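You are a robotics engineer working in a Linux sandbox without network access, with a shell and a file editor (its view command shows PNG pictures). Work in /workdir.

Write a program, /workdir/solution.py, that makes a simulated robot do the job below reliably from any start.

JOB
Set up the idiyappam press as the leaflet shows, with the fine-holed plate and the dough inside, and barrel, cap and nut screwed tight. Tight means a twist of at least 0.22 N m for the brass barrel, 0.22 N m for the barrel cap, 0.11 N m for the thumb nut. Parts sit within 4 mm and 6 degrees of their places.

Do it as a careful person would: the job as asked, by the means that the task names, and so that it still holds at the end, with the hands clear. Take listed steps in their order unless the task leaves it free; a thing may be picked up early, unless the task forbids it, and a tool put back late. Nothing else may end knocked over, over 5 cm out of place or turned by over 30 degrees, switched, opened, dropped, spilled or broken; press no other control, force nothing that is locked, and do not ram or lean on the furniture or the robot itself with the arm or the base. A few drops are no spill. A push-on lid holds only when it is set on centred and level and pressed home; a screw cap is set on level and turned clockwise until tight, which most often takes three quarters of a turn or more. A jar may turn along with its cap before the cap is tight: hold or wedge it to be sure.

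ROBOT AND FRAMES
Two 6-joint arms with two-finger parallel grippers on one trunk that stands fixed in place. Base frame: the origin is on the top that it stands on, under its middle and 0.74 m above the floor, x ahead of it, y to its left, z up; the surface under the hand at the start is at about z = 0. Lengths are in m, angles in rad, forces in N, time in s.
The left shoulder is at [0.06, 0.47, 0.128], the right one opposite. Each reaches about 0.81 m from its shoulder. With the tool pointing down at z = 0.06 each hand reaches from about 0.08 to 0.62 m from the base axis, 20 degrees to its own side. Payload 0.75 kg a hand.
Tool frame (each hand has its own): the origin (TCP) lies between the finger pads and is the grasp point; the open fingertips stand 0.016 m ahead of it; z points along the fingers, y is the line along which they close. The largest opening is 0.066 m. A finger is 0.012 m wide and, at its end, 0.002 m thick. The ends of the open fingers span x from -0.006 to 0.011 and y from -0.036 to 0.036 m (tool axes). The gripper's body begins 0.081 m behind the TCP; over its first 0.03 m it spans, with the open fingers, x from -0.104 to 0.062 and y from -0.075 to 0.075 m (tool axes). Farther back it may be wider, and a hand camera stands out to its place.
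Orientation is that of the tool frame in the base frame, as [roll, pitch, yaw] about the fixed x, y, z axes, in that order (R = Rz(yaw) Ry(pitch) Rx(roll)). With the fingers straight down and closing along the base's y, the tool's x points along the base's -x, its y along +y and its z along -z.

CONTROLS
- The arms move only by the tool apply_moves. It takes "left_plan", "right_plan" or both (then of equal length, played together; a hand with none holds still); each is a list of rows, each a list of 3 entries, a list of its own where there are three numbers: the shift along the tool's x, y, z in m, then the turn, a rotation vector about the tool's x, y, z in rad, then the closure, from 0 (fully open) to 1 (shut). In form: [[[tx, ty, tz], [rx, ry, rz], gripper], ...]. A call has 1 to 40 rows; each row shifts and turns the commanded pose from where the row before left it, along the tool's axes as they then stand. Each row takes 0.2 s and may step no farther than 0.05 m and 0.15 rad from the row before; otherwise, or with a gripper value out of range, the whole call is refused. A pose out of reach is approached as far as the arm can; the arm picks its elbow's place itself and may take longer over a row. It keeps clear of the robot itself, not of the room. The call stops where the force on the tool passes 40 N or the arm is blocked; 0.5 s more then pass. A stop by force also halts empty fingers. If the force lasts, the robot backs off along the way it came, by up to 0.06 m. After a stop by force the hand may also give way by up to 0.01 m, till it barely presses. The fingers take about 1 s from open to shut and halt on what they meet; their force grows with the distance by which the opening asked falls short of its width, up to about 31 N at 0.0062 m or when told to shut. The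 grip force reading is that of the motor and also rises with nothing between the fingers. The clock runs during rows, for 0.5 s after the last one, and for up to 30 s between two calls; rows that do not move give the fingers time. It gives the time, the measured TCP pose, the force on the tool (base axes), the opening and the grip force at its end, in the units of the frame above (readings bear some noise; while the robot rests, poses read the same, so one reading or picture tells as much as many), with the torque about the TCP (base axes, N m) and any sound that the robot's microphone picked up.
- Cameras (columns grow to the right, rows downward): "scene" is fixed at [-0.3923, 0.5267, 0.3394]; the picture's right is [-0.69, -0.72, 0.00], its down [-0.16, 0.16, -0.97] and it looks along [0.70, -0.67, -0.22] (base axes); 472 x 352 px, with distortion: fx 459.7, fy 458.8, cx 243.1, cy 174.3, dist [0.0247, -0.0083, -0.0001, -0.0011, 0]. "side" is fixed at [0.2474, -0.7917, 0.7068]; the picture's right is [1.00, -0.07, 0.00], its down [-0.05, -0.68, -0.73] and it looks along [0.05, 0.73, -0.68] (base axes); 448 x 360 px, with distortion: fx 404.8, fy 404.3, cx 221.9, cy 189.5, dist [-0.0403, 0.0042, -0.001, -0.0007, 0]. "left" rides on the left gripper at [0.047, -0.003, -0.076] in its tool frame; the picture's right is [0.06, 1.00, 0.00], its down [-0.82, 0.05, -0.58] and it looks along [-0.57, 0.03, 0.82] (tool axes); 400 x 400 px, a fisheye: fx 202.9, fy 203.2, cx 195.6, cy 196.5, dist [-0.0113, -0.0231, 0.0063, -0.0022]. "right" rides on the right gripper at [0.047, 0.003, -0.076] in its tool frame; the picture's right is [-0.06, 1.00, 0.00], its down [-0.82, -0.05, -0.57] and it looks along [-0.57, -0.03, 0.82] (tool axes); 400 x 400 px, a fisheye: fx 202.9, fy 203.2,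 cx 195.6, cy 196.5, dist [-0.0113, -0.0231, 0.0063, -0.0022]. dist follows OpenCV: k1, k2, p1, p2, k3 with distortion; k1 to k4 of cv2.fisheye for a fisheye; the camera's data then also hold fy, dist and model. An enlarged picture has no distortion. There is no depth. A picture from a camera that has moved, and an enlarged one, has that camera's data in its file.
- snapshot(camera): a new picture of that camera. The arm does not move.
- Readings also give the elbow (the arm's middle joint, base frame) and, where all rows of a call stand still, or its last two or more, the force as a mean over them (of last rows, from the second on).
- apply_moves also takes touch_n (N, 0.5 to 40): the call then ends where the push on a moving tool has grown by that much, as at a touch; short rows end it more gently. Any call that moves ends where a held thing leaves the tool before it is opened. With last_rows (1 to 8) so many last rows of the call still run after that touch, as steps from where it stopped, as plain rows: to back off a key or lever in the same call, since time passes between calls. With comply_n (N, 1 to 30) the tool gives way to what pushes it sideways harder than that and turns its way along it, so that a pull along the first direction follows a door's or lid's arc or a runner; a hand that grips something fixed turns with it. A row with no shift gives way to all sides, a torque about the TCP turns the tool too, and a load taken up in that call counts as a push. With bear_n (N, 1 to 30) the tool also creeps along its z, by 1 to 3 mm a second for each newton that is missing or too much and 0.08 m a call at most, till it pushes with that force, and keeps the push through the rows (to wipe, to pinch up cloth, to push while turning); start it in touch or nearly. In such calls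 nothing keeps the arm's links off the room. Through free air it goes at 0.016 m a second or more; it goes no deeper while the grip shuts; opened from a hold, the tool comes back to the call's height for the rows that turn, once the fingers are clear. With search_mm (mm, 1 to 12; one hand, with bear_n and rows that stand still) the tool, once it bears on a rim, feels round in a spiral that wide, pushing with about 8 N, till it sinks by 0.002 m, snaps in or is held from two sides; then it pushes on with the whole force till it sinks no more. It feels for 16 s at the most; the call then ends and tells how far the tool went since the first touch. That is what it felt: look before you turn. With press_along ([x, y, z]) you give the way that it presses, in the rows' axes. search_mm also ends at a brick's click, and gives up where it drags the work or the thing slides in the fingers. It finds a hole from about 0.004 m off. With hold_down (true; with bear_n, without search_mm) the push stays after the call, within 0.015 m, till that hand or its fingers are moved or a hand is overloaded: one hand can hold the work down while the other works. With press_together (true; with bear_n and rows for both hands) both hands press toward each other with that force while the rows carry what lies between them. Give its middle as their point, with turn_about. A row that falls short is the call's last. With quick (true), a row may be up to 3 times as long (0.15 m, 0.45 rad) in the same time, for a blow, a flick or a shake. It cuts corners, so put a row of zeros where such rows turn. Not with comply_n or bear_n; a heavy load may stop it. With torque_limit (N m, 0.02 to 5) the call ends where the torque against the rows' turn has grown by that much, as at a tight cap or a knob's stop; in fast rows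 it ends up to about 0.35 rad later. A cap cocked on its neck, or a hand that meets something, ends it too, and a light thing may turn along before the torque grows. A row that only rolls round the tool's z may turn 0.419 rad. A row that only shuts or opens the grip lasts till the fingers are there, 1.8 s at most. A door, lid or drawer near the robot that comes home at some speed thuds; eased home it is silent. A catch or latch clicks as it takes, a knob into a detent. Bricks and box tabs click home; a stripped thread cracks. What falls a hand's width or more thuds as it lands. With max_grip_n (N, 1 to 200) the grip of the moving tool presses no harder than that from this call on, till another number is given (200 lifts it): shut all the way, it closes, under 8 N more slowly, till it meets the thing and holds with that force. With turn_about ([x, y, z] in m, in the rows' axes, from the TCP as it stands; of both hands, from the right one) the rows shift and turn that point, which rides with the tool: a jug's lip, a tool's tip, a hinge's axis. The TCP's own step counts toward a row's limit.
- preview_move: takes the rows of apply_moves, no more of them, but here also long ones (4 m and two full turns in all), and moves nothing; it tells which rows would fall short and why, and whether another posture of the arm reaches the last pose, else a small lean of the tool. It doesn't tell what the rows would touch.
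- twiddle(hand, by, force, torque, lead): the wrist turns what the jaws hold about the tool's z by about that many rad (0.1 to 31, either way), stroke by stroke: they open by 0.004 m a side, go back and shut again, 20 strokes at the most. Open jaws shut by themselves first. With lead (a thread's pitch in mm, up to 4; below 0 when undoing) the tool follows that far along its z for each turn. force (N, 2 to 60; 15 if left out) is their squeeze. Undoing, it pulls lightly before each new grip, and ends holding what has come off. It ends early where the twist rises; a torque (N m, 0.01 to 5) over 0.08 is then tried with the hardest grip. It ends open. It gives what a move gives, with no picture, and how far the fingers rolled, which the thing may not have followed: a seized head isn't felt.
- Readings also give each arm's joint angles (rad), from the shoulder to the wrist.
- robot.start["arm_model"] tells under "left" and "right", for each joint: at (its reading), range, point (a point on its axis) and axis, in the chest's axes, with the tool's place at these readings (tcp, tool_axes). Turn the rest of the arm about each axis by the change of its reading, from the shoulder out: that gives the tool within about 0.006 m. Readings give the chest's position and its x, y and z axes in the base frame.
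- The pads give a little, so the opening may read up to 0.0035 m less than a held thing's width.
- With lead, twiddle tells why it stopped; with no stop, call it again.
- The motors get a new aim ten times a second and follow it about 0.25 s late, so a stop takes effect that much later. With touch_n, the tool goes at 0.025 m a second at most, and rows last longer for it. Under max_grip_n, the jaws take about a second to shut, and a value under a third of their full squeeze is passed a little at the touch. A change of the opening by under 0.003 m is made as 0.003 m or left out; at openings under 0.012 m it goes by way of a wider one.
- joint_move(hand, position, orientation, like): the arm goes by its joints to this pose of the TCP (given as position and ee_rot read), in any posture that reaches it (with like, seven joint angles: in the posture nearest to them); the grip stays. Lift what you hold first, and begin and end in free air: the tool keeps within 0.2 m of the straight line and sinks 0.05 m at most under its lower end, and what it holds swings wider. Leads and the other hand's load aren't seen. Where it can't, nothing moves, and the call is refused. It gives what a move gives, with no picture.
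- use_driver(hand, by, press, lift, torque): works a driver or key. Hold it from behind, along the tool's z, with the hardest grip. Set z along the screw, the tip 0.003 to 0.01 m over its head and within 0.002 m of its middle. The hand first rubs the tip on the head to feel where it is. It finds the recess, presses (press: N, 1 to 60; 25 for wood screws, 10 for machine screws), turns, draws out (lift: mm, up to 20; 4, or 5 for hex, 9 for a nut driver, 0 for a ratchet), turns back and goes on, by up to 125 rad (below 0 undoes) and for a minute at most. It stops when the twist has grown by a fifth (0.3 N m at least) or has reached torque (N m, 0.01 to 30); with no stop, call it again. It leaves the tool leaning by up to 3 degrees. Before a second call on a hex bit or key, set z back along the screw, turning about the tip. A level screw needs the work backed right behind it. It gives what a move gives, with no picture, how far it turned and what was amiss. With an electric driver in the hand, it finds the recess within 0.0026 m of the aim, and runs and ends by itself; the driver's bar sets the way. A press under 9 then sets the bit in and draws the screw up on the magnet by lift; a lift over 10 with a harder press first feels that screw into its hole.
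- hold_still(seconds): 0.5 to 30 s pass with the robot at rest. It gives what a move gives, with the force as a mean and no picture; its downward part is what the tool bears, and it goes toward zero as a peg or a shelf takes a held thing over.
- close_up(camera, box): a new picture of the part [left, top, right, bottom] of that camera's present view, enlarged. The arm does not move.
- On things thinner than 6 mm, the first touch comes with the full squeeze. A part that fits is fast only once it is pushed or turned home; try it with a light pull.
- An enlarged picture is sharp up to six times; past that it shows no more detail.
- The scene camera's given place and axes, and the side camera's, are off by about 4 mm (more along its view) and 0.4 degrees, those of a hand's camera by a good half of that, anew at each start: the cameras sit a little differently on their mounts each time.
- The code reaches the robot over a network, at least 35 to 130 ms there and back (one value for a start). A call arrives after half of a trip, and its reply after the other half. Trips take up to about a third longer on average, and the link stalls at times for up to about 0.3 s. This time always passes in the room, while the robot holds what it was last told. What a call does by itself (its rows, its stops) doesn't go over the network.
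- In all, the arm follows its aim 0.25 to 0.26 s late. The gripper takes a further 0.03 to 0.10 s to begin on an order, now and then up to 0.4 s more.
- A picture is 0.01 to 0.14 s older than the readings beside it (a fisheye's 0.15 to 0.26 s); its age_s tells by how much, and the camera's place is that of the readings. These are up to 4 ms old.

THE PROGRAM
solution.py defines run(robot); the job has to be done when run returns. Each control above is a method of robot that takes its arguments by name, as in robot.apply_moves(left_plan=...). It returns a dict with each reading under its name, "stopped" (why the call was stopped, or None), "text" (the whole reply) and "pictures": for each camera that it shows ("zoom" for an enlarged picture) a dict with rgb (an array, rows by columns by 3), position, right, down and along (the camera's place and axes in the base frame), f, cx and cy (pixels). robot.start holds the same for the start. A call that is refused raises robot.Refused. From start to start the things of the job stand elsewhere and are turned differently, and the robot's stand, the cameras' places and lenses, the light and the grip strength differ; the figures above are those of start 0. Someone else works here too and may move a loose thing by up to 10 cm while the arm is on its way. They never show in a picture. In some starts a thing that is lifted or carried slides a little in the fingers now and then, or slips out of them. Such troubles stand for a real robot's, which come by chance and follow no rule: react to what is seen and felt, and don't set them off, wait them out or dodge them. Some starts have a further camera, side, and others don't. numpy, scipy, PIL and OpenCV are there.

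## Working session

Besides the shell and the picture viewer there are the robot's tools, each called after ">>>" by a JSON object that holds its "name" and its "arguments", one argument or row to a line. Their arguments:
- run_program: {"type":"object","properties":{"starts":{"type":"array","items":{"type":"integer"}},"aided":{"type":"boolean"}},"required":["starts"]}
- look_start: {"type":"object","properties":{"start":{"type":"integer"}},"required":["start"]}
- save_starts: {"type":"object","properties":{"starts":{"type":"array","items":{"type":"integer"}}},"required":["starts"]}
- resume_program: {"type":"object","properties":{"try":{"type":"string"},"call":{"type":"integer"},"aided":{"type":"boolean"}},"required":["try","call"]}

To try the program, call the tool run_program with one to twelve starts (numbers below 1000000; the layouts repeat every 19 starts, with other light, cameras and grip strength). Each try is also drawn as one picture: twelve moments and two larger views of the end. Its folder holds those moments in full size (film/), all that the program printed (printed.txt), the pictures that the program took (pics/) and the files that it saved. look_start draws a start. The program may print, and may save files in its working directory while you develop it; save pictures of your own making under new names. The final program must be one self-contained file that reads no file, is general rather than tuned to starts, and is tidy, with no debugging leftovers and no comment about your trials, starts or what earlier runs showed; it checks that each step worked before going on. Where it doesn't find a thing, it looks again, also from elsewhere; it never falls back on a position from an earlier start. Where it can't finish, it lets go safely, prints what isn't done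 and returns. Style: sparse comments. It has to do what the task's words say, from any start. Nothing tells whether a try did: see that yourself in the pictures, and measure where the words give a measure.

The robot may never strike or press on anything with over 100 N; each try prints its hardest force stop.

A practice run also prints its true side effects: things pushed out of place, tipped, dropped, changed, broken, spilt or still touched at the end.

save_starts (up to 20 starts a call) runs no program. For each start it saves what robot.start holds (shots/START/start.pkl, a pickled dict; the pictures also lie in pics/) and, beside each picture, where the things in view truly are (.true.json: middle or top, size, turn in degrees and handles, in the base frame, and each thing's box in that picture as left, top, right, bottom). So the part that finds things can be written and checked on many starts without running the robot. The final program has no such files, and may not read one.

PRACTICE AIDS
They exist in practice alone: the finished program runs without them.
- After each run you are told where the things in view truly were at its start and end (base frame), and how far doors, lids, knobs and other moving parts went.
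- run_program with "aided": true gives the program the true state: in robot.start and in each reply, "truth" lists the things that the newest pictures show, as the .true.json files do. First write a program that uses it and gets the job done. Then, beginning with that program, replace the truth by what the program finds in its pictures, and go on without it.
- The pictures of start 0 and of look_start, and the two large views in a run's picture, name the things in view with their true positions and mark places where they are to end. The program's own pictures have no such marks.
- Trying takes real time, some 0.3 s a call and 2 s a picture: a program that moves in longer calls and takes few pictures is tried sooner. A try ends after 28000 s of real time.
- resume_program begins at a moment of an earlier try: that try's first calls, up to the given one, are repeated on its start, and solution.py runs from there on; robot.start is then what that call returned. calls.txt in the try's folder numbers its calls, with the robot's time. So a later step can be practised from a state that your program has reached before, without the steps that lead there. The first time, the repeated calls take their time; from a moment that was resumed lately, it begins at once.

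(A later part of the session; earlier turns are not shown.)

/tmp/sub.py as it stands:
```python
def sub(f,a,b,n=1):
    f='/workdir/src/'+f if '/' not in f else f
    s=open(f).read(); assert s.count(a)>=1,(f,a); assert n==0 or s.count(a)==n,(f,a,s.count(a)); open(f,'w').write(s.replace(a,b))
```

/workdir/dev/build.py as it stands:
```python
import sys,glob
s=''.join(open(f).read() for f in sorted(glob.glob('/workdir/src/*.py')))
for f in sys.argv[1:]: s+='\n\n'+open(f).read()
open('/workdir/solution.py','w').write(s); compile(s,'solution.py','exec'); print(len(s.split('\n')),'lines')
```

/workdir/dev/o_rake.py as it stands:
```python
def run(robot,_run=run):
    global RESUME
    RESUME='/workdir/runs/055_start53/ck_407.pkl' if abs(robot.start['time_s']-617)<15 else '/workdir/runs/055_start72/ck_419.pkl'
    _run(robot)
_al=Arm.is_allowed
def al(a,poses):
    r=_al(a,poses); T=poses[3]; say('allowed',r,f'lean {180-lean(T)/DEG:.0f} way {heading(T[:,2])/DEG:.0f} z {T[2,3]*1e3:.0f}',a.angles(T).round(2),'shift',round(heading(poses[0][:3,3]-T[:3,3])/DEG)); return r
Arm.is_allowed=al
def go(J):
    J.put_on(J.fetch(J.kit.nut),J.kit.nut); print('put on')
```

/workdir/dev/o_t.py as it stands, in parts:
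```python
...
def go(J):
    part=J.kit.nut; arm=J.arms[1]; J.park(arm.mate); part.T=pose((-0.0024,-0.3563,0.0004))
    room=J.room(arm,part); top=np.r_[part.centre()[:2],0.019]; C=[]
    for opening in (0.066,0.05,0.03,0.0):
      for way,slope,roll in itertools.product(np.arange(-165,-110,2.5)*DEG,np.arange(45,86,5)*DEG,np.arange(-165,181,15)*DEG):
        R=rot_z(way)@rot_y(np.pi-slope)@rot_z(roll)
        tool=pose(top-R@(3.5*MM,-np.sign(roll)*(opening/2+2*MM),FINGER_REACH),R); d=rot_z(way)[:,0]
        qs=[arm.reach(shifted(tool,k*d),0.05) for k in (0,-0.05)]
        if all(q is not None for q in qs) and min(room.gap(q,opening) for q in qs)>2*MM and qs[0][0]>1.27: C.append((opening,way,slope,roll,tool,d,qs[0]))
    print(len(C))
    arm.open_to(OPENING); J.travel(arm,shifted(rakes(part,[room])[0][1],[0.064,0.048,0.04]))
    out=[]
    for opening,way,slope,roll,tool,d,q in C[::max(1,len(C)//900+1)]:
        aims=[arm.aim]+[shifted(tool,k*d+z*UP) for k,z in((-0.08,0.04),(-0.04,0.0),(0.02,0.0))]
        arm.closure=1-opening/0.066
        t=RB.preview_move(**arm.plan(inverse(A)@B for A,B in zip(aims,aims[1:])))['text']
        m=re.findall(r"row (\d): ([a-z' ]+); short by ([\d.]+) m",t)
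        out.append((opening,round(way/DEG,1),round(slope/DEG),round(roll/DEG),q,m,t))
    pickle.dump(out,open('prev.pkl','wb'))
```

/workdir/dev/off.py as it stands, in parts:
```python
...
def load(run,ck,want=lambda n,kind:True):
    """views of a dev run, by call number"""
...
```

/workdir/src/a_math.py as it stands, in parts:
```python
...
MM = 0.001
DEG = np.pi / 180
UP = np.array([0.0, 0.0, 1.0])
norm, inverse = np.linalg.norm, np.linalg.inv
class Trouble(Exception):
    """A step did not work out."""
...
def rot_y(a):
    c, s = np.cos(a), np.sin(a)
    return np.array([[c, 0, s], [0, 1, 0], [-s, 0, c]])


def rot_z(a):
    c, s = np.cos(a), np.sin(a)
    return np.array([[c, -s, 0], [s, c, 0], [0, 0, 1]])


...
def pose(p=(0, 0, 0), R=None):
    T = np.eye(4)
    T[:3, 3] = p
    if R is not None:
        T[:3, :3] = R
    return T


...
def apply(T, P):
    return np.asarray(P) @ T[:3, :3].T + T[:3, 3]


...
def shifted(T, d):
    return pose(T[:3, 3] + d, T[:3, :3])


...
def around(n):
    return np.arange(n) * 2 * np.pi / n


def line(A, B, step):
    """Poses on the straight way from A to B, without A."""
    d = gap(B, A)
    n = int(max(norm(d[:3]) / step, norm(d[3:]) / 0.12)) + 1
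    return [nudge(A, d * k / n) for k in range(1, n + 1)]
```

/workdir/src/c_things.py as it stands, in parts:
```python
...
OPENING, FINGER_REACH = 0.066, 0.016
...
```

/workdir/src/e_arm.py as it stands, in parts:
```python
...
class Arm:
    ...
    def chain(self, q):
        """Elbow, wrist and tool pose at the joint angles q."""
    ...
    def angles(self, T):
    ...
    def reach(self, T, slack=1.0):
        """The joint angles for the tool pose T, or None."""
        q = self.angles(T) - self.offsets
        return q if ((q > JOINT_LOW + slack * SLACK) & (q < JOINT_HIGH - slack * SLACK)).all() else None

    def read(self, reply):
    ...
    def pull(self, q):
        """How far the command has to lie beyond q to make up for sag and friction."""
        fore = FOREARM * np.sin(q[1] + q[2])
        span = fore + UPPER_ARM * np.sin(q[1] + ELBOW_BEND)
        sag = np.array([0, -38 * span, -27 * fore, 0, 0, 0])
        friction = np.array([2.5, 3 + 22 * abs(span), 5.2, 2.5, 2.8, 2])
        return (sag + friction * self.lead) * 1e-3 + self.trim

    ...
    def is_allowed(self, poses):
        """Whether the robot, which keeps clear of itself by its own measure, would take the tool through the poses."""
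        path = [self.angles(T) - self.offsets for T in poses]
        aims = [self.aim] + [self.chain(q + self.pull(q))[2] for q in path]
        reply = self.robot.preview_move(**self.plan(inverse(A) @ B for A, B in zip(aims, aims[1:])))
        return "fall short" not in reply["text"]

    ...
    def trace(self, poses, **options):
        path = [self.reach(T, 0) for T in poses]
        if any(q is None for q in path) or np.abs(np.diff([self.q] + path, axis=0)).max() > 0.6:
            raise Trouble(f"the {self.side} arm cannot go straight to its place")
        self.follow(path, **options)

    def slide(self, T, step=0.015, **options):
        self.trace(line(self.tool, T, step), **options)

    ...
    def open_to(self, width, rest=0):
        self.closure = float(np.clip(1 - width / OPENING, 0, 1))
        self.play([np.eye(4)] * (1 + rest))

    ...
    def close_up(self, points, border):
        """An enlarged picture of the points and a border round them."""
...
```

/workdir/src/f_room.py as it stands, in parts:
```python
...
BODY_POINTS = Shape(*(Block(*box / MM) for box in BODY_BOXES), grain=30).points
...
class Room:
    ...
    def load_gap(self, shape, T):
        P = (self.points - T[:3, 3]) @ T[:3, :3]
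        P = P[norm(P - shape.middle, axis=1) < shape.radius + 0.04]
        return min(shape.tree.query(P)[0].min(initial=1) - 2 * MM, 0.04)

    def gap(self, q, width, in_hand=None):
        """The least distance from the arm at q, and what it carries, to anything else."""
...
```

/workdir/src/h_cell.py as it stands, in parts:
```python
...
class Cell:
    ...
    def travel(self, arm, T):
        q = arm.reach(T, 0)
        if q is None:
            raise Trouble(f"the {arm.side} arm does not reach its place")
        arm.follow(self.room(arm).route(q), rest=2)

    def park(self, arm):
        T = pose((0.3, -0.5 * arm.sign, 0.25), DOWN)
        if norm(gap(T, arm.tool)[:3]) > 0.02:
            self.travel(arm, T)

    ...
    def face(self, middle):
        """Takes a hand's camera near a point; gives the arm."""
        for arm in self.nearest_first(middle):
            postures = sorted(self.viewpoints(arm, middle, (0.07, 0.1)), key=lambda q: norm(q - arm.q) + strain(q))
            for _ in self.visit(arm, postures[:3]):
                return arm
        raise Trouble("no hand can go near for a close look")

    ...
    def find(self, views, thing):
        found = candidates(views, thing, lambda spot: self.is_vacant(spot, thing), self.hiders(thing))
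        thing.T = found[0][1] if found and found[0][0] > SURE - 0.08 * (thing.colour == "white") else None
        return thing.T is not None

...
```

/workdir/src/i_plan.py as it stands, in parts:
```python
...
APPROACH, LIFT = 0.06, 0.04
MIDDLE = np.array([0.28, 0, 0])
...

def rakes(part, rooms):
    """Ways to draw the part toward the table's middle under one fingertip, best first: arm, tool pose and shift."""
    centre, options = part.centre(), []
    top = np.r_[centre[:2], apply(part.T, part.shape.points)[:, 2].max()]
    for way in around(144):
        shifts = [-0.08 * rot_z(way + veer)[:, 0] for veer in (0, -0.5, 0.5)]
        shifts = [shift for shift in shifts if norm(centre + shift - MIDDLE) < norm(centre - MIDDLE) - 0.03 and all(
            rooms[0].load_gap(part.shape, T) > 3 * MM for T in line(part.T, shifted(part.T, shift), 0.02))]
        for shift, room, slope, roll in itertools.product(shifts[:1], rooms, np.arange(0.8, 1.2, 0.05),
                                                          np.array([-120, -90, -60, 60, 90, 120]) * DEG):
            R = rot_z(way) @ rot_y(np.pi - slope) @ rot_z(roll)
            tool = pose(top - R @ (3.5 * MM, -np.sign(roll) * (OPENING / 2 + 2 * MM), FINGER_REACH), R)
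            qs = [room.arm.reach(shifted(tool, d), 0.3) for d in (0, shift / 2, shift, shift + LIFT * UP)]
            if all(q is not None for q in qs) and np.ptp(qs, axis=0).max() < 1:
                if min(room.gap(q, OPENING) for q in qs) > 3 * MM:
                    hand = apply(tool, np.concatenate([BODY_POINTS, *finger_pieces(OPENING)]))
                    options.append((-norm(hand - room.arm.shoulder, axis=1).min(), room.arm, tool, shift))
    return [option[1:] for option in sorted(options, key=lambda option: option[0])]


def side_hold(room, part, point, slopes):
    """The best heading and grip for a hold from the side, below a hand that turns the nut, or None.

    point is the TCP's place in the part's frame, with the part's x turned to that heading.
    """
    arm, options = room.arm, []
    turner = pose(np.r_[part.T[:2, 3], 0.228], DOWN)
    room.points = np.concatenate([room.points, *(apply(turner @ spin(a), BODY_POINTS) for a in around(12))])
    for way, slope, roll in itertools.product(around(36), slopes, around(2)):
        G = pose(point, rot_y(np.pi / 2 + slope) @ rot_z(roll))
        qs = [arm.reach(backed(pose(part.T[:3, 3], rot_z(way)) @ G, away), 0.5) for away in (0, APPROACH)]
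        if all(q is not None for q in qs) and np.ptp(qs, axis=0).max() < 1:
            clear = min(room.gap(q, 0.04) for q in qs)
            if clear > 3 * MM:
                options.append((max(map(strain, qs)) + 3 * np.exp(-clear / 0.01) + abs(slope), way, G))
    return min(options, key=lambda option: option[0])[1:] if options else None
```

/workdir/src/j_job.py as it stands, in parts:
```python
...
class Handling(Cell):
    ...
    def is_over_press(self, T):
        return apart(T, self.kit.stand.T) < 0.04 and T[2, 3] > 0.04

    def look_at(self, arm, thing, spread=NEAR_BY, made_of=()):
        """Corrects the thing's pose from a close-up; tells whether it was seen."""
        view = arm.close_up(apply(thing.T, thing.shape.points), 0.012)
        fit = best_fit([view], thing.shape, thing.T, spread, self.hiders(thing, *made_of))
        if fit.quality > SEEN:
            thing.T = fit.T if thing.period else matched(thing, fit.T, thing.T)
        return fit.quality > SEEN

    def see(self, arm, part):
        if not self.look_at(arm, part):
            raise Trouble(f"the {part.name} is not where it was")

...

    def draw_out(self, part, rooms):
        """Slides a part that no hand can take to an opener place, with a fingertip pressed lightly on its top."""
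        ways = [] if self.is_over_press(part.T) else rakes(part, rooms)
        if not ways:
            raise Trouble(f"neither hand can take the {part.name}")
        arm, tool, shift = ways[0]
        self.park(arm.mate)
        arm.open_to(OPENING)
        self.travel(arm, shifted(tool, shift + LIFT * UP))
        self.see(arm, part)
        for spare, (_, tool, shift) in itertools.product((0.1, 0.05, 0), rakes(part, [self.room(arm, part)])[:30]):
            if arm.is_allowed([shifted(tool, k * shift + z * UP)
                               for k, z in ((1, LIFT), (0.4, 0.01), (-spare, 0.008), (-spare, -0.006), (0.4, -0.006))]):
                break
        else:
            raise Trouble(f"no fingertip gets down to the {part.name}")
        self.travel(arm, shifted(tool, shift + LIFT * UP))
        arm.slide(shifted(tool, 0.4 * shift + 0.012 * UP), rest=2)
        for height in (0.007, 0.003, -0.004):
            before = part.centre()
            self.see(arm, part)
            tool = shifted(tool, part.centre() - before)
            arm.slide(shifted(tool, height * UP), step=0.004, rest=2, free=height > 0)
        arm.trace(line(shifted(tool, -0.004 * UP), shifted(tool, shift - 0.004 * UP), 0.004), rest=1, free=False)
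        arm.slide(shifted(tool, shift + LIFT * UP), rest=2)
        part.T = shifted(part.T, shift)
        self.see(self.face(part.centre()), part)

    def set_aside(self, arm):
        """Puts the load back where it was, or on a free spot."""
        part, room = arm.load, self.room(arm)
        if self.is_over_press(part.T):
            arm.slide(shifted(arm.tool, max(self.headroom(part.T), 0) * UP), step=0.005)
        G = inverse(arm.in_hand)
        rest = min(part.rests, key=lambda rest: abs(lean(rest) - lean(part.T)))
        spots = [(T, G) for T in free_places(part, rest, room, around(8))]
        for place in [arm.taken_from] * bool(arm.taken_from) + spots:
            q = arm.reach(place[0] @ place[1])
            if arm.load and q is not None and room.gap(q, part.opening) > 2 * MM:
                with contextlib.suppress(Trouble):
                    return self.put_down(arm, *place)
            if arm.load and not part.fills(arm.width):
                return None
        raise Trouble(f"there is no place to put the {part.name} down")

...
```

```bash
cd /workdir && python3 - <<'EOF'
import pickle,numpy as np,glob
np.set_printoptions(precision=3,suppress=True)
S=pickle.load(open(sorted(glob.glob('shots/*/start.pkl'))[0],'rb'))
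print(S['arm_model']['right']['range'])
O=pickle.load(open('runs/061_start53/prev.pkl','rb'))
for o in O:
    if o[0]==0.066 and o[3] in(120,105,90,-90,-75): print(o[:5],o[5][:1])
EOF
```

```text
[[-3.05433, 3.05433], [-1.81514, 1.22173], [0.0, 0.0], [0.03491, 3.10669], [-3.05433, 3.05433], [-1.8326, 2.19911], [-3.05433, 3.05433]]
(0.066, np.float64(-157.5), 45, 105, array([ 1.277, -0.189,  2.691,  0.581,  1.285, -0.83 ])) [('3', "the arm would meet the robot's body", '0.029')]
(0.066, np.float64(-157.5), 45, 120, array([ 1.291, -0.15 ,  2.668,  0.593,  1.267, -0.57 ])) [('3', "the arm would meet the robot's body", '0.033')]
(0.066, np.float64(-155.0), 45, -75, array([ 1.28 , -0.201,  2.696,  0.553,  1.305,  2.294])) [('3', "the arm would meet the robot's body", '0.032')]
(0.066, np.float64(-155.0), 45, 90, array([ 1.272, -0.208,  2.701,  0.548,  1.308, -1.112])) [('3', "the arm would meet the robot's body", '0.016')]
(0.066, np.float64(-155.0), 45, 105, array([ 1.298, -0.177,  2.678,  0.567,  1.293, -0.841])) [('3', "the arm would meet the robot's body", '0.024')]
(0.066, np.float64(-155.0), 45, 120, array([ 1.313, -0.138,  2.654,  0.579,  1.276, -0.581])) [('3', "the arm would meet the robot's body", '0.029')]
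(0.066, np.float64(-152.5), 45, -75, array([ 1.301, -0.188,  2.683,  0.539,  1.312,  2.282])) [('3', "the arm would meet the robot's body", '0.028')]
(0.066, np.float64(-152.5), 45, 90, array([ 1.294, -0.195,  2.688,  0.534,  1.315, -1.124])) [('3', "the arm would meet the robot's body", '0.012')]
(0.066, np.float64(-152.5), 45, 105, array([ 1.32 , -0.164,  2.665,  0.552,  1.3  , -0.853])) [('3', "the arm would meet the robot's body", '0.02')]
(0.066, np.float64(-152.5), 50, 120, array([ 1.283, -0.049,  2.62 ,  0.577,  1.332, -0.661])) [('3', "the arm would meet the robot's body", '0.022')]
(0.066, np.float64(-150.0), 45, -90, array([ 1.288, -0.198,  2.692,  0.502,  1.331,  1.991])) [('3', "the arm would meet the robot's body", '0.057')]
(0.066, np.float64(-150.0), 45, 90, array([ 1.315, -0.182,  2.676,  0.52 ,  1.323, -1.136])) [('3', "the arm would meet the robot's body", '0.013')]
(0.066, np.float64(-150.0), 50, 105, array([ 1.289, -0.073,  2.63 ,  0.548,  1.356, -0.932])) [('3', "the arm would meet the robot's body", '0.011')]
(0.066, np.float64(-150.0), 50, 120, array([ 1.308, -0.038,  2.607,  0.563,  1.341, -0.668])) [('3', "the arm would meet the robot's body", '0.017')]
(0.066, np.float64(-147.5), 45, -90, array([ 1.31 , -0.185,  2.679,  0.487,  1.338,  1.979])) [('3', "the arm would meet the robot's body", '0.055')]
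(0.066, np.float64(-147.5), 50, -75, array([ 1.293, -0.082,  2.634,  0.518,  1.373,  2.193])) [('3', "the arm would meet the robot's body", '0.017')]
(0.066, np.float64(-147.5), 50, 90, array([ 1.285, -0.088,  2.639,  0.513,  1.375, -1.214])) [('3', "the arm would meet the robot's body", '0.005')]
(0.066, np.float64(-147.5), 50, 105, array([ 1.313, -0.062,  2.617,  0.534,  1.364, -0.94 ])) [('3', "the arm would meet the robot's body", '0.011')]
(0.066, np.float64(-147.5), 55, 105, array([ 1.27 ,  0.019,  2.591,  0.54 ,  1.411, -0.997])) [('3', "the arm would meet the robot's body", '0.005')]
(0.066, np.float64(-147.5), 55, 120, array([ 1.291,  0.051,  2.568,  0.556,  1.398, -0.731])) [('3', "the arm would meet the robot's body", '0.012')]
(0.066, np.float64(-145.0), 50, -90, array([ 1.282, -0.089,  2.64 ,  0.479,  1.388,  1.905])) [('3', "the arm would meet the robot's body", '0.012')]
(0.066, np.float64(-145.0), 50, -75, array([ 1.316, -0.071,  2.62 ,  0.504,  1.381,  2.185])) [('3', "the arm would meet the robot's body", '0.014')]
(0.066, np.float64(-145.0), 50, 90, array([ 1.309, -0.077,  2.625,  0.498,  1.383, -1.222])) [('3', "the arm would meet the robot's body", '0.011')]
(0.066, np.float64(-145.0), 55, -75, array([1.275, 0.01 , 2.594, 0.509, 1.426, 2.131])) [('3', "the arm would meet the robot's body", '0.013')]
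(0.066, np.float64(-145.0), 55, 105, array([ 1.296,  0.029,  2.577,  0.525,  1.419, -1.002])) [('3', "the arm would meet the robot's body", '0.005')]
(0.066, np.float64(-145.0), 55, 120, array([ 1.316,  0.06 ,  2.555,  0.542,  1.406, -0.736])) [('3', "the arm would meet the robot's body", '0.011')]
(0.066, np.float64(-145.0), 60, 120, array([ 1.283,  0.139,  2.528,  0.547,  1.454, -0.783])) [('3', "the arm would meet the robot's body", '0.006')]
(0.066, np.float64(-142.5), 50, -90, array([ 1.306, -0.078,  2.627,  0.464,  1.396,  1.896])) [('3', "the arm would meet the robot's body", '0.009')]
(0.066, np.float64(-142.5), 55, -75, array([1.3  , 0.02 , 2.58 , 0.494, 1.435, 2.125])) [('3', "the arm would meet the robot's body", '0.009')]
(0.066, np.float64(-142.5), 55, 90, array([ 1.293,  0.016,  2.585,  0.488,  1.436, -1.282])) [('3', "the arm would meet the robot's body", '0.004')]
(0.066, np.float64(-142.5), 60, 105, array([ 1.289,  0.118,  2.536,  0.514,  1.475, -1.053])) []
(0.066, np.float64(-142.5), 60, 120, array([ 1.31 ,  0.147,  2.514,  0.533,  1.464, -0.786])) [('3', "the arm would meet the robot's body", '0.009')]
(0.066, np.float64(-142.5), 65, 120, array([ 1.284,  0.225,  2.486,  0.536,  1.512, -0.825])) []
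(0.066, np.float64(-140.0), 55, -90, array([1.292, 0.016, 2.585, 0.453, 1.447, 1.839])) [('3', "the arm would meet the robot's body", '0.004')]
(0.066, np.float64(-140.0), 55, 90, array([ 1.318,  0.025,  2.571,  0.473,  1.444, -1.289])) [('3', "the arm would meet the robot's body", '0.012')]
(0.066, np.float64(-140.0), 60, -75, array([1.294, 0.11 , 2.538, 0.482, 1.489, 2.076])) [('3', "the arm would meet the robot's body", '0.005')]
(0.066, np.float64(-140.0), 60, 90, array([ 1.287,  0.106,  2.542,  0.476,  1.49 , -1.331])) [('3', "the arm would meet the robot's body", '0.006')]
(0.066, np.float64(-140.0), 60, 105, array([ 1.315,  0.126,  2.522,  0.5  ,  1.484, -1.057])) [('3', "the arm would meet the robot's body", '0.01')]
(0.066, np.float64(-140.0), 65, 105, array([ 1.289,  0.205,  2.493,  0.502,  1.531, -1.095])) []
(0.066, np.float64(-140.0), 65, 120, array([ 1.311,  0.232,  2.472,  0.522,  1.521, -0.827])) [('3', "the arm would meet the robot's body", '0.008')]
(0.066, np.float64(-137.5), 55, -90, array([1.318, 0.025, 2.572, 0.439, 1.455, 1.832])) [('3', "the arm would meet the robot's body", '0.01')]
(0.066, np.float64(-137.5), 60, -90, array([1.288, 0.107, 2.542, 0.441, 1.5  , 1.793])) []
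(0.066, np.float64(-137.5), 60, -75, array([1.32 , 0.119, 2.524, 0.468, 1.498, 2.071])) [('3', "the arm would meet the robot's body", '0.013')]
(0.066, np.float64(-137.5), 60, 90, array([ 1.313,  0.115,  2.528,  0.462,  1.499, -1.336])) [('3', "the arm would meet the robot's body", '0.008')]
(0.066, np.float64(-137.5), 65, -75, array([1.295, 0.198, 2.494, 0.469, 1.544, 2.036])) []
(0.066, np.float64(-137.5), 65, 90, array([ 1.288,  0.195,  2.499,  0.463,  1.545, -1.371])) []
(0.066, np.float64(-137.5), 65, 105, array([ 1.316,  0.213,  2.479,  0.488,  1.54 , -1.097])) [('3', "the arm would meet the robot's body", '0.009')]
(0.066, np.float64(-135.0), 60, -90, array([1.314, 0.115, 2.528, 0.426, 1.508, 1.788])) [('3', "the arm would meet the robot's body", '0.008')]
(0.066, np.float64(-135.0), 65, -90, array([1.291, 0.196, 2.497, 0.427, 1.553, 1.755])) []
(0.066, np.float64(-135.0), 65, 90, array([ 1.316,  0.202,  2.484,  0.449,  1.554, -1.374])) [('3', "the arm would meet the robot's body", '0.008')]
(0.066, np.float64(-135.0), 70, -90, array([1.272, 0.275, 2.466, 0.428, 1.599, 1.726])) []
(0.066, np.float64(-135.0), 70, 90, array([ 1.296,  0.281,  2.454,  0.45 ,  1.6  , -1.404])) []
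(0.066, np.float64(-132.5), 65, -90, array([1.319, 0.203, 2.483, 0.413, 1.563, 1.751])) [('3', "the arm would meet the robot's body", '0.018')]
(0.066, np.float64(-132.5), 70, -90, array([1.301, 0.282, 2.452, 0.414, 1.608, 1.724])) []
```

```bash
cd /workdir && python3 - <<'EOF'
s=open('dev/o_t.py').read()
s=s.replace("""        aims=[arm.aim]+[shifted(tool,k*d+z*UP) for k,z in((-0.08,0.04),(-0.04,0.0),(0.02,0.0))]
""","""        qs=[arm.angles(shifted(tool,k*d+z*UP))-arm.offsets for k,z in((-0.08,0.04),(-0.04,0.007),(0.02,0.007))]
        aims=[arm.aim]+[arm.chain(p+arm.pull(p))[2] for p in qs]
""").replace("qs[0][0]>1.27","1.255<qs[0][0]<1.305").replace("np.arange(45,86,5)","np.arange(42,76,3)").replace("//900","//1000")
s=s.replace("for opening in (0.066,0.05,0.03,0.0)","for opening in (0.066,0.045,0.025,0.0)").replace("np.arange(-165,181,15)*DEG","np.array([-105,-90,-75,-60,-45,75,90,105,120,135])*DEG")
open('dev/o_t.py','w').write(s)
EOF
python3 dev/build.py dev/o_dev.py dev/o_t.py
```

```text
2152 lines
```

>>> {"name": "resume_program", "arguments": {
  "try": "055_start53",
  "call": 407
}}

```text
start 53: the program ran to its end; ended at 690 s after 542 calls; force stops 0; side effects: none; picture: runs/062_start53/film.png
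truly, at the start (base frame, m): press stand middle [0.186, -0.031, 0.036], turned 105.0 degrees; fine-holed plate middle [0.292, 0.232, 0.026], turned -105.0 degrees; dough roll middle [0.102, 0.309, 0.027], turned -110.0 degrees; brass plunger middle [0.185, -0.215, 0.053], turned 27.0 degrees; cross handle middle [0.258, -0.302, 0.008], turned 99.0 degrees; brass barrel middle [0.124, 0.122, 0.029], turned -6.0 degrees; barrel cap middle [0.08, -0.259, 0.012], turned -73.0 degrees; thumb nut middle [-0.005, -0.356, 0.01], turned 56.0 degrees; steel canister middle [0.54, 0.57, 0.068], turned -76.0 degrees; star plate middle [0.313, 0.309, 0.026], turned -105.0 degrees; leaflet middle [0.495, -0.085, 0.133], turned -92.0 degrees; plate rest middle [0.292, 0.232, 0.011], turned -105.0 degrees; slotted plate middle [0.272, 0.154, 0.026], turned -75.0 degrees; steel saucer middle [0.102, 0.309, 0.006], turned -110.0 degrees
truly, at the end (base frame, m): press stand middle [0.186, -0.031, 0.036], turned 105.0 degrees; brass plunger middle [0.187, -0.03, 0.173], turned 59.0 degrees; cross handle middle [0.186, -0.03, 0.207], turned 150.0 degrees; brass barrel middle [0.186, -0.031, 0.1], turned -135.0 degrees; barrel cap middle [0.186, -0.031, 0.14], turned -43.0 degrees; thumb nut middle [-0.005, -0.356, 0.01], turned 56.0 degrees; star plate middle [0.313, 0.309, 0.026], turned -105.0 degrees; steel canister middle [0.54, 0.57, 0.068], turned -76.0 degrees; plate rest middle [0.292, 0.232, 0.011], turned -105.0 degrees; steel saucer middle [0.102, 0.309, 0.006], turned -110.0 degrees; slotted plate middle [0.272, 0.154, 0.026], turned -75.0 degrees
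540
```

```bash
cd /workdir && python3 - <<'EOF'
import pickle,numpy as np
np.set_printoptions(precision=2,suppress=True)
O=pickle.load(open('runs/062_start53/prev.pkl','rb'))
R=[]
for op,way,sl,roll,q,m,t in O:
    if not m: x=20 if 'fall short' not in t else -99
    else:
        r=int(m[0][0]); x={1:-80,2:-40,3:20}[r]-float(m[0][2])*1e3
    R.append((x,op,way,sl,roll,q))
R.sort(key=lambda r:-r[0])
for op in (0.066,0.045,0.025,0.0):
    print(op,len([r for r in R if r[1]==op]))
    for r in [r for r in R if r[1]==op][:12]: print('  ',*r)
EOF
```

```text
0.066 178
   20 0.066 -135.0 72 90 [ 1.29  0.31  2.44  0.45  1.62 -1.41]
   14.0 0.066 -137.5 72 90 [ 1.26  0.31  2.46  0.46  1.61 -1.41]
   3.0 0.066 -140.0 63 105 [ 1.3   0.17  2.5   0.5   1.51 -1.08]
   3.0 0.066 -140.0 66 105 [ 1.28  0.22  2.49  0.5   1.54 -1.1 ]
   3.0 0.066 -132.5 69 -90 [1.3  0.27 2.46 0.41 1.6  1.73]
   2.0 0.066 -132.5 72 -90 [1.29 0.31 2.44 0.41 1.63 1.71]
   1.0 0.066 -142.5 66 105 [ 1.26  0.21  2.5   0.52  1.53 -1.1 ]
   1.0 0.066 -135.0 72 -90 [1.27 0.31 2.45 0.43 1.62 1.72]
   0.0 0.066 -142.5 63 105 [ 1.27  0.17  2.52  0.52  1.5  -1.08]
   0.0 0.066 -135.0 69 -90 [1.28 0.26 2.47 0.43 1.59 1.73]
   -1.0 0.066 -142.5 60 105 [ 1.29  0.12  2.54  0.51  1.47 -1.05]
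   -1.0 0.066 -142.5 63 120 [ 1.29  0.19  2.5   0.54  1.49 -0.81]
0.045 147
   11.0 0.045 -140.0 63 105 [ 1.28  0.21  2.5   0.49  1.49 -1.1 ]
   9.0 0.045 -140.0 60 105 [ 1.29  0.17  2.52  0.48  1.46 -1.08]
   6.0 0.045 -142.5 60 105 [ 1.27  0.16  2.53  0.5   1.45 -1.08]
   5.0 0.045 -137.5 63 -75 [1.29 0.21 2.5  0.45 1.5  2.03]
   4.0 0.045 -142.5 54 105 [ 1.3   0.06  2.56  0.49  1.4  -1.03]
   4.0 0.045 -142.5 57 105 [ 1.28  0.11  2.55  0.5   1.42 -1.05]
   4.0 0.045 -137.5 60 -75 [1.3  0.16 2.52 0.45 1.47 2.05]
   2.0 0.045 -140.0 63 -75 [1.26 0.2  2.51 0.47 1.49 2.03]
   1.0 0.045 -145.0 57 105 [ 1.26  0.1   2.56  0.51  1.41 -1.05]
   1.0 0.045 -140.0 60 -75 [1.27 0.15 2.53 0.47 1.46 2.05]
   0.0 0.045 -145.0 54 105 [ 1.28  0.05  2.58  0.51  1.39 -1.02]
   -1.0 0.045 -145.0 51 105 [ 1.3   0.    2.59  0.5   1.36 -0.99]
0.025 119
   20 0.025 -140.0 57 105 [ 1.29  0.16  2.53  0.47  1.41 -1.08]
   14.0 0.025 -142.5 57 105 [ 1.26  0.15  2.54  0.48  1.4  -1.08]
   12.0 0.025 -142.5 54 105 [ 1.28  0.1   2.56  0.48  1.37 -1.05]
   12.0 0.025 -137.5 60 -75 [1.28 0.2  2.51 0.44 1.45 2.02]
   10.0 0.025 -142.5 51 105 [ 1.3   0.05  2.57  0.47  1.35 -1.03]
   10.0 0.025 -137.5 57 -75 [1.29 0.15 2.53 0.43 1.42 2.05]
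   6.0 0.025 -145.0 51 105 [ 1.27  0.04  2.59  0.49  1.34 -1.02]
   6.0 0.025 -140.0 57 -75 [1.27 0.14 2.54 0.45 1.41 2.05]
   5.0 0.025 -145.0 48 105 [ 1.3  -0.01  2.6   0.48  1.31 -0.99]
   5.0 0.025 -140.0 54 -75 [1.28 0.09 2.56 0.45 1.39 2.07]
   3.0 0.025 -140.0 51 -75 [1.3  0.04 2.58 0.44 1.36 2.1 ]
   3.0 0.025 -140.0 57 120 [ 1.3   0.17  2.52  0.47  1.4  -0.82]
0.0 96
   20 0.0 -142.5 48 105 [ 1.29  0.05  2.58  0.45  1.29 -1.03]
   16.0 0.0 -145.0 48 105 [ 1.26  0.04  2.59  0.46  1.29 -1.02]
   15.0 0.0 -137.5 54 105 [ 1.3   0.17  2.52  0.43  1.36 -1.09]
   14.0 0.0 -145.0 45 105 [ 1.28 -0.01  2.61  0.45  1.26 -0.99]
   11.0 0.0 -140.0 54 105 [ 1.28  0.16  2.53  0.44  1.36 -1.09]
   10.0 0.0 -147.5 45 105 [ 1.26 -0.02  2.62  0.47  1.25 -0.99]
   10.0 0.0 -140.0 51 105 [ 1.29  0.11  2.55  0.44  1.33 -1.06]
   8.0 0.0 -140.0 51 120 [ 1.29  0.11  2.55  0.44  1.33 -0.8 ]
   7.0 0.0 -147.5 42 105 [ 1.28 -0.07  2.64  0.46  1.23 -0.95]
   6.0 0.0 -142.5 51 105 [ 1.27  0.1   2.56  0.45  1.32 -1.06]
   5.0 0.0 -150.0 42 105 [ 1.26 -0.08  2.65  0.47  1.22 -0.94]
   4.0 0.0 -142.5 51 120 [ 1.27  0.11  2.56  0.45  1.32 -0.8 ]
```

```bash
cd /workdir && cat > /tmp/e1.py <<'EOF'
exec(open('/tmp/sub.py').read())
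s=open('/workdir/src/j_job.py').read()
a=s.index('    def draw_out('); b=s.index('    def set_aside(')
s=s[:a]+'''    def draw_out(self, part, rooms):
        """Slides a part that no hand can take to an opener place, with the shut fingers pressed just past its top."""
        ways = [] if self.is_over_press(part.T) else rakes(part, rooms)
        if not ways:
            raise Trouble(f"neither hand can take the {part.name}")
        arm, tool, shift = ways[0]
        self.park(arm.mate)
        arm.open_to(0, rest=4)
        self.travel(arm, shifted(tool, shift + LIFT * UP))
        self.see(arm, part)
        for past, (_, tool, shift) in itertools.product((0.08, 0.04, 0), rakes(part, [self.room(arm, part)])[:30]):
            corners = (1, LIFT), (0.4, 0.01), (-1.8 * past, 0.007), (-1.8 * past, -0.006), (0.4, -0.006)
            if arm.is_allowed([shifted(tool, k * shift + z * UP) for k, z in corners]):
                break
        else:
            raise Trouble(f"no fingertip gets down to the {part.name}")
        self.travel(arm, shifted(tool, shift + LIFT * UP))
        arm.slide(shifted(tool, 0.4 * shift + 0.012 * UP), rest=2)
        tool = shifted(tool, -past * shift)
        for height in (0.007, 0.002, -0.004):
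            before = part.centre()
            self.look_at(arm, part)
            tool = shifted(tool, part.centre() - before)
            arm.slide(shifted(tool, height * UP), step=0.004, rest=2, free=height > 0)
        arm.trace(line(shifted(tool, -0.004 * UP), shifted(tool, shift - 0.004 * UP), 0.005), rest=1, free=False)
        arm.slide(shifted(tool, shift + LIFT * UP), rest=2)
        arm.open_to(OPENING, rest=4)
        midway = part.centre() + shift / 2
        if not self.find([self.face(midway).close_up(midway[None], 0.06 + part.shape.radius)], part):
            raise Trouble(f"the {part.name} is not seen where it was drawn to")

'''+s[b:]
open('/workdir/src/j_job.py','w').write(s)
s=open('/workdir/src/i_plan.py').read()
a=s.index('def rakes('); b=s.index('def side_hold(')
s=s[:a]+'''def rakes(part, rooms):
    """Ways to draw the part toward the table's middle under the fingertips, best first: arm, tool pose and shift."""
    centre, options = part.centre(), []
    top = np.r_[centre[:2], apply(part.T, part.shape.points)[:, 2].max()]
    for way in around(144):
        shifts = [-0.08 * rot_z(way + veer)[:, 0] for veer in (0, -0.5, 0.5)]
        shifts = [shift for shift in shifts if norm(centre + shift - MIDDLE) < norm(centre - MIDDLE) - 0.03 and all(
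            rooms[0].load_gap(part.shape, T) > 3 * MM for T in line(part.T, shifted(part.T, shift), 0.02))]
        for shift, room, slope, roll in itertools.product(shifts[:1], rooms, np.arange(45, 58, 3) * DEG,
                                                          (-105 * DEG, 105 * DEG)):
            R = rot_z(way) @ rot_y(np.pi - slope) @ rot_z(roll)
            tool = pose(top - R @ (3.5 * MM, -np.sign(roll) * 2 * MM, FINGER_REACH), R)
            qs = [room.arm.reach(shifted(tool, d), 0.3) for d in (-0.1 * shift, shift / 2, shift, shift + LIFT * UP)]
            if all(q is not None for q in qs) and np.ptp(qs, axis=0).max() < 1:
                if min(room.gap(q, 0) for q in qs) > 3 * MM:
                    options.append((-norm(apply(tool, BODY_POINTS) - room.arm.shoulder, axis=1).min(), room.arm, tool, shift))
    return [option[1:] for option in sorted(options, key=lambda option: option[0])]


'''+s[b:]
open('/workdir/src/i_plan.py','w').write(s)
EOF
python3 /tmp/e1.py && cp dev/o_rake.py dev/o_t.py && python3 dev/build.py dev/o_dev.py dev/o_t.py; cat dev/t71.py; python3 dev/t71.py 2>&1 | head -40
```

```text
2139 lines
exec(open('/workdir/dev/off.py').read())
J=job_at('055_start53/ck_407.pkl'); p=J.kit.nut; t=time.time()
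W=rakes(p,[J.room(a,p,alone=True) for a in J.arms]); print(len(W),time.time()-t)
for a,T,s in W[:24]: print(f'lean {180-lean(T)/DEG:.0f} way {heading(T[:,2])/DEG:.0f}',a.reach(T,0).round(2),round(heading(s)/DEG),round(J.room(a,p).gap(a.reach(T,0),OPENING)*1e3))
44 1.1969375610351562
lean 54 way -140 [ 1.28  0.17  2.52  0.44  1.36 -1.09] 40 -7
lean 54 way -143 [ 1.25  0.16  2.53  0.46  1.35 -1.08] 37 -7
lean 51 way -140 [ 1.29  0.12  2.53  0.44  1.33 -1.06] 40 -6
lean 54 way -138 [1.28 0.17 2.52 0.41 1.37 1.51] 42 -7
lean 54 way -145 [ 1.22  0.15  2.55  0.47  1.34 -1.08] 35 -7
lean 51 way -143 [ 1.27  0.11  2.55  0.45  1.32 -1.06] 37 -6
lean 54 way -140 [1.25 0.16 2.53 0.42 1.36 1.52] 40 -7
lean 51 way -138 [1.29 0.12 2.54 0.4  1.34 1.54] 42 -6
lean 54 way -147 [ 1.2   0.14  2.56  0.49  1.33 -1.08] 32 -7
lean 51 way -145 [ 1.24  0.1   2.56  0.47  1.31 -1.05] 35 -6
lean 48 way -143 [ 1.29  0.06  2.57  0.45  1.3  -1.03] 37 -5
lean 54 way -143 [1.22 0.15 2.55 0.44 1.35 1.52] 37 -7
lean 51 way -140 [1.27 0.11 2.55 0.42 1.33 1.54] 40 -6
lean 54 way -150 [ 1.17  0.13  2.58  0.5   1.32 -1.07] 30 -7
lean 51 way -147 [ 1.22  0.09  2.58  0.48  1.31 -1.05] 32 -6
lean 48 way -145 [ 1.26  0.05  2.58  0.46  1.29 -1.02] 35 -5
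lean 54 way -145 [1.2  0.14 2.56 0.45 1.34 1.53] 35 -7
lean 54 way -152 [ 1.14  0.13  2.59  0.51  1.31 -1.07] 28 -7
lean 51 way -143 [1.24 0.1  2.56 0.43 1.32 1.55] 37 -6
lean 51 way -150 [ 1.19  0.08  2.59  0.5   1.3  -1.04] 30 -6
lean 48 way -147 [ 1.24  0.05  2.59  0.48  1.28 -1.02] 32 -5
lean 45 way -145 [ 1.28  0.01  2.6   0.45  1.26 -0.99] 35 -4
lean 48 way -140 [1.28 0.06 2.57 0.41 1.31 1.57] 40 -5
lean 54 way -147 [1.17 0.13 2.58 0.46 1.33 1.53] 32 -7
```

```bash
cd /workdir && sed -i 's/arm.open_to(0, rest=4)/arm.open_to(0)/; s/arm.open_to(OPENING, rest=4)/arm.open_to(OPENING)/' src/j_job.py && python3 dev/build.py dev/o_dev.py dev/o_t.py
```

```text
2139 lines
```

>>> {"name": "resume_program", "arguments": {
  "try": "055_start53",
  "call": 407,
  "aided": true
}}

```text
start 53: the program ran to its end; ended at 722 s after 100 calls; force stops 0; side effects: none; picture: runs/063_start53/film.png
truly, at the start (base frame, m): press stand middle [0.186, -0.031, 0.036], turned 105.0 degrees; fine-holed plate middle [0.292, 0.232, 0.026], turned -105.0 degrees; dough roll middle [0.102, 0.309, 0.027], turned -110.0 degrees; brass plunger middle [0.185, -0.215, 0.053], turned 27.0 degrees; cross handle middle [0.258, -0.302, 0.008], turned 99.0 degrees; brass barrel middle [0.124, 0.122, 0.029], turned -6.0 degrees; barrel cap middle [0.08, -0.259, 0.012], turned -73.0 degrees; thumb nut middle [-0.005, -0.356, 0.01], turned 56.0 degrees; steel canister middle [0.54, 0.57, 0.068], turned -76.0 degrees; star plate middle [0.313, 0.309, 0.026], turned -105.0 degrees; leaflet middle [0.495, -0.085, 0.133], turned -92.0 degrees; plate rest middle [0.292, 0.232, 0.011], turned -105.0 degrees; slotted plate middle [0.272, 0.154, 0.026], turned -75.0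 degrees; steel saucer middle [0.102, 0.309, 0.006], turned -110.0 degrees
truly, at the end (base frame, m): press stand middle [0.186, -0.031, 0.036], turned 105.0 degrees; brass plunger middle [0.187, -0.03, 0.173], turned 59.0 degrees; cross handle middle [0.186, -0.03, 0.207], turned 150.0 degrees; brass barrel middle [0.186, -0.031, 0.1], turned -135.0 degrees; barrel cap middle [0.186, -0.031, 0.14], turned -43.0 degrees; thumb nut middle [0.06, -0.302, 0.01], turned 50.0 degrees; star plate middle [0.313, 0.309, 0.026], turned -105.0 degrees; steel canister middle [0.54, 0.57, 0.068], turned -76.0 degrees; plate rest middle [0.292, 0.232, 0.011], turned -105.0 degrees; steel saucer middle [0.102, 0.309, 0.006], turned -110.0 degrees; slotted plate middle [0.272, 0.154, 0.026], turned -75.0 degrees
o(JOB)
    ~~^^^^^
  File "solution.py", line 2138, in go
    J.put_on(J.fetch(J.kit.nut),J.kit.nut); print('put on')
             ~~~~~~~^^^^^^^^^^^
  File "solution.py", line 1704, in fetch
    self.pick(arm, part, G)
    ~~~~~~~~~^^^^^^^^^^^^^^
  File "solution.py", line 2076, in f
    try: r=g(*a,**k)
           ~^^^^^^^^
  File "solution.py", line 1535, in pick
    self.approach(arm, part, G, part.away if on_press else APPROACH, part.opening)
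    ~~~~~~~~~~~~~^^^^^^^^^^^^^^^^^^^^^^^^^^^^^^^^^^^^^^^^^^^^^^^^^^^^^^^^^^^^^^^^^
  File "solution.py", line 1523, in approach
    arm.slide(backed(part.T @ G, distance), rest=2)
    ~~~~~~~~~^^^^^^^^^^^^^^^^^^^^^^^^^^^^^^^^^^^^^^
  File "solution.py", line 708, in slide
    self.trace(line(self.tool, T, step), **options)
    ~~~~~~~~~~^^^^^^^^^^^^^^^^^^^^^^^^^^^^^^^^^^^^^
  File "solution.py", line 2105, in _tr
    else: _trace(a,poses,**k)
          ~~~~~~^^^^^^^^^^^^^
  File "solution.py", line 705, in trace
    self.follow(path, **options)
    ~~~~~~~~~~~^^^^^^^^^^^^^^^^^
  File "solution.py", line 681, in follow
    raise Trouble(f"the {self.side} arm was stopped on its way")
<run_path>.Trouble: the right arm was stopped on its way
```

```bash
cd /workdir && cut -c1-170 runs/063_start53/log.txt | head -70
```

```text
 407  618  hop none
 407  618  draw_out nut (.,.)
 410  641   fit nut q0.71 d [-1.3 -3.7  0.5 -0.5 -0.5 -0.2] at [  -2.5 -355.9    0.5] L0.7 err [ 2.8  0.2 -0.3]
 411  641   allowed False lean 54 way -140 z 23 [ 1.31  0.16  2.56  0.5   1.3  -1.06] shift 40
 412  641   allowed False lean 54 way -143 z 23 [ 1.28  0.15  2.57  0.52  1.29 -1.06] shift 37
 413  641   allowed False lean 54 way -138 z 23 [1.3  0.16 2.56 0.46 1.31 1.54] shift 42
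 414  641   allowed False lean 54 way -145 z 23 [ 1.26  0.15  2.59  0.53  1.28 -1.06] shift 35
 415  641   allowed False lean 51 way -143 z 24 [ 1.3   0.1   2.59  0.51  1.27 -1.03] shift 37
 416  641   allowed False lean 54 way -140 z 23 [1.28 0.15 2.58 0.48 1.3  1.54] shift 40
 417  641   allowed False lean 51 way -138 z 24 [1.32 0.11 2.58 0.46 1.28 1.56] shift 42
 418  641   allowed False lean 54 way -147 z 23 [ 1.23  0.14  2.6   0.55  1.27 -1.06] shift 32
 419  641   allowed False lean 51 way -145 z 24 [ 1.28  0.1   2.61  0.53  1.26 -1.03] shift 35
 420  641   allowed False lean 48 way -143 z 24 [ 1.32  0.05  2.61  0.51  1.24 -1.  ] shift 37
 421  641   allowed False lean 54 way -143 z 23 [1.25 0.15 2.59 0.49 1.29 1.54] shift 37
 422  641   allowed False lean 51 way -140 z 24 [1.3  0.1  2.59 0.48 1.27 1.57] shift 40
 423  641   allowed False lean 54 way -150 z 23 [ 1.2   0.13  2.62  0.56  1.26 -1.05] shift 30
 424  641   allowed False lean 51 way -147 z 24 [ 1.25  0.09  2.62  0.54  1.25 -1.03] shift 32
 425  641   allowed False lean 48 way -145 z 24 [ 1.3   0.05  2.62  0.52  1.23 -1.  ] shift 35
 426  641   allowed False lean 54 way -145 z 23 [1.23 0.14 2.6  0.51 1.28 1.55] shift 35
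 427  641   allowed False lean 54 way -152 z 23 [ 1.18  0.12  2.63  0.58  1.25 -1.05] shift 28
 428  641   allowed False lean 51 way -150 z 24 [ 1.22  0.08  2.63  0.56  1.24 -1.02] shift 30
 429  641   allowed False lean 51 way -143 z 24 [1.27 0.1  2.61 0.49 1.27 1.57] shift 37
 430  641   allowed False lean 48 way -147 z 24 [ 1.27  0.04  2.64  0.54  1.22 -0.99] shift 32
 431  641   allowed False lean 45 way -145 z 25 [ 1.32 -0.    2.64  0.52  1.21 -0.96] shift 35
 432  641   allowed False lean 48 way -140 z 24 [1.32 0.05 2.61 0.47 1.25 1.59] shift 40
 433  641   allowed False lean 54 way -147 z 23 [1.2  0.13 2.62 0.52 1.27 1.55] shift 32
 434  641   allowed False lean 51 way -152 z 24 [ 1.2   0.07  2.65  0.57  1.23 -1.02] shift 28
 435  641   allowed False lean 48 way -150 z 24 [ 1.25  0.03  2.65  0.55  1.21 -0.99] shift 30
 436  641   allowed False lean 54 way -155 z 23 [ 1.15  0.11  2.65  0.59  1.24 -1.05] shift 25
 437  641   allowed False lean 45 way -147 z 25 [ 1.3  -0.01  2.65  0.53  1.2  -0.96] shift 32
 438  641   allowed False lean 51 way -145 z 24 [1.25 0.09 2.62 0.51 1.26 1.57] shift 35
 439  641   allowed False lean 48 way -143 z 24 [1.29 0.04 2.62 0.49 1.24 1.6 ] shift 37
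 440  641   allowed False lean 48 way -152 z 24 [ 1.22  0.02  2.66  0.57  1.21 -0.98] shift 28
 441  641   allowed False lean 54 way -140 z 23 [ 1.29  0.17  2.54  0.49  1.31 -1.07] shift 40
 442  641   allowed False lean 54 way -143 z 23 [ 1.27  0.16  2.56  0.5   1.3  -1.06] shift 37
 443  641   allowed False lean 54 way -138 z 23 [1.29 0.17 2.54 0.45 1.32 1.53] shift 42
 444  641   allowed False lean 54 way -145 z 23 [ 1.24  0.16  2.57  0.52  1.29 -1.06] shift 35
 445  641   allowed False lean 51 way -143 z 24 [ 1.28  0.11  2.57  0.5   1.27 -1.04] shift 37
 446  641   allowed False lean 54 way -140 z 23 [1.27 0.16 2.56 0.47 1.31 1.54] shift 40
 447  641   allowed False lean 51 way -138 z 24 [1.31 0.12 2.56 0.45 1.29 1.56] shift 42
 448  641   allowed False lean 54 way -147 z 23 [ 1.21  0.15  2.59  0.53  1.28 -1.06] shift 32
 449  641   allowed False lean 51 way -145 z 24 [ 1.26  0.11  2.59  0.51  1.27 -1.03] shift 35
 450  641   allowed False lean 48 way -143 z 24 [ 1.3   0.07  2.59  0.49  1.25 -1.01] shift 37
 451  641   allowed False lean 54 way -143 z 23 [1.24 0.16 2.57 0.48 1.3  1.54] shift 37
 452  641   allowed False lean 51 way -140 z 24 [1.28 0.11 2.58 0.46 1.28 1.56] shift 40
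 453  641   allowed False lean 54 way -150 z 23 [ 1.19  0.14  2.6   0.55  1.27 -1.06] shift 30
 454  641   allowed False lean 51 way -147 z 24 [ 1.23  0.1   2.6   0.53  1.26 -1.03] shift 32
 455  641   allowed False lean 48 way -145 z 24 [ 1.28  0.06  2.61  0.51  1.24 -1.  ] shift 35
 456  641   allowed False lean 54 way -145 z 23 [1.21 0.15 2.59 0.5  1.29 1.54] shift 35
 457  641   allowed False lean 54 way -152 z 23 [ 1.16  0.13  2.62  0.56  1.26 -1.05] shift 28
 458  641   allowed False lean 51 way -150 z 24 [ 1.21  0.09  2.62  0.54  1.25 -1.03] shift 30
 459  641   allowed False lean 51 way -143 z 24 [1.26 0.1  2.59 0.48 1.27 1.57] shift 37
 460  641   allowed False lean 48 way -147 z 24 [ 1.25  0.05  2.62  0.52  1.23 -1.  ] shift 32
 461  641   allowed False lean 45 way -145 z 25 [ 1.3   0.01  2.62  0.5   1.21 -0.97] shift 35
 462  641   allowed False lean 48 way -140 z 24 [1.3  0.06 2.59 0.46 1.26 1.59] shift 40
 463  641   allowed False lean 54 way -147 z 23 [1.19 0.14 2.6  0.51 1.28 1.55] shift 32
 464  641   allowed False lean 51 way -152 z 24 [ 1.18  0.08  2.63  0.56  1.24 -1.02] shift 28
 465  641   allowed False lean 48 way -150 z 24 [ 1.23  0.04  2.64  0.54  1.22 -0.99] shift 30
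 466  641   allowed False lean 54 way -155 z 23 [ 1.13  0.12  2.63  0.58  1.25 -1.05] shift 25
 467  641   allowed False lean 45 way -147 z 25 [ 1.28 -0.    2.64  0.52  1.21 -0.96] shift 32
 468  641   allowed False lean 51 way -145 z 24 [1.23 0.1  2.61 0.49 1.27 1.57] shift 35
 469  641   allowed False lean 48 way -143 z 24 [1.28 0.05 2.61 0.47 1.25 1.6 ] shift 37
 470  641   allowed False lean 48 way -152 z 24 [ 1.2   0.03  2.65  0.55  1.21 -0.99] shift 28
 471  641   allowed True lean 54 way -140 z 23 [ 1.28  0.18  2.53  0.48  1.32 -1.07] shift 40
 474  651   fit nut q0.71 d [ 0.1 -0.3  0.1 -0.1 -0.1 -0.1] at [  -2.5 -356.2    0.6] L0.8 err [ 2.9 -0.1 -0.2]
 476  654   fit nut q0.67 d [ 0.2 -0.4 -0.4 -0.6 -0.2 -1.9] at [  -2.2 -356.5    0.2] L1.4 err [ 3.1 -0.3 -0.6]
 478  656   fit nut q0.69 d [-0.4 -0.1 -0.3 -0.5 -0.1 -2.1] at [  -2.6 -356.7   -0.1] L1.9 err [ 2.7 -0.4 -0.9]
 484  669  hop none
 484  669  draw_out nut (.,.)
 487  691   fit nut q0.68 d [ 0.5 -0.6  0.1 -0.2 -0.3 -0. ] at [   6.9 -351.1    0.1] L0.4 err [ 3.3 -0.  -0.7]
```

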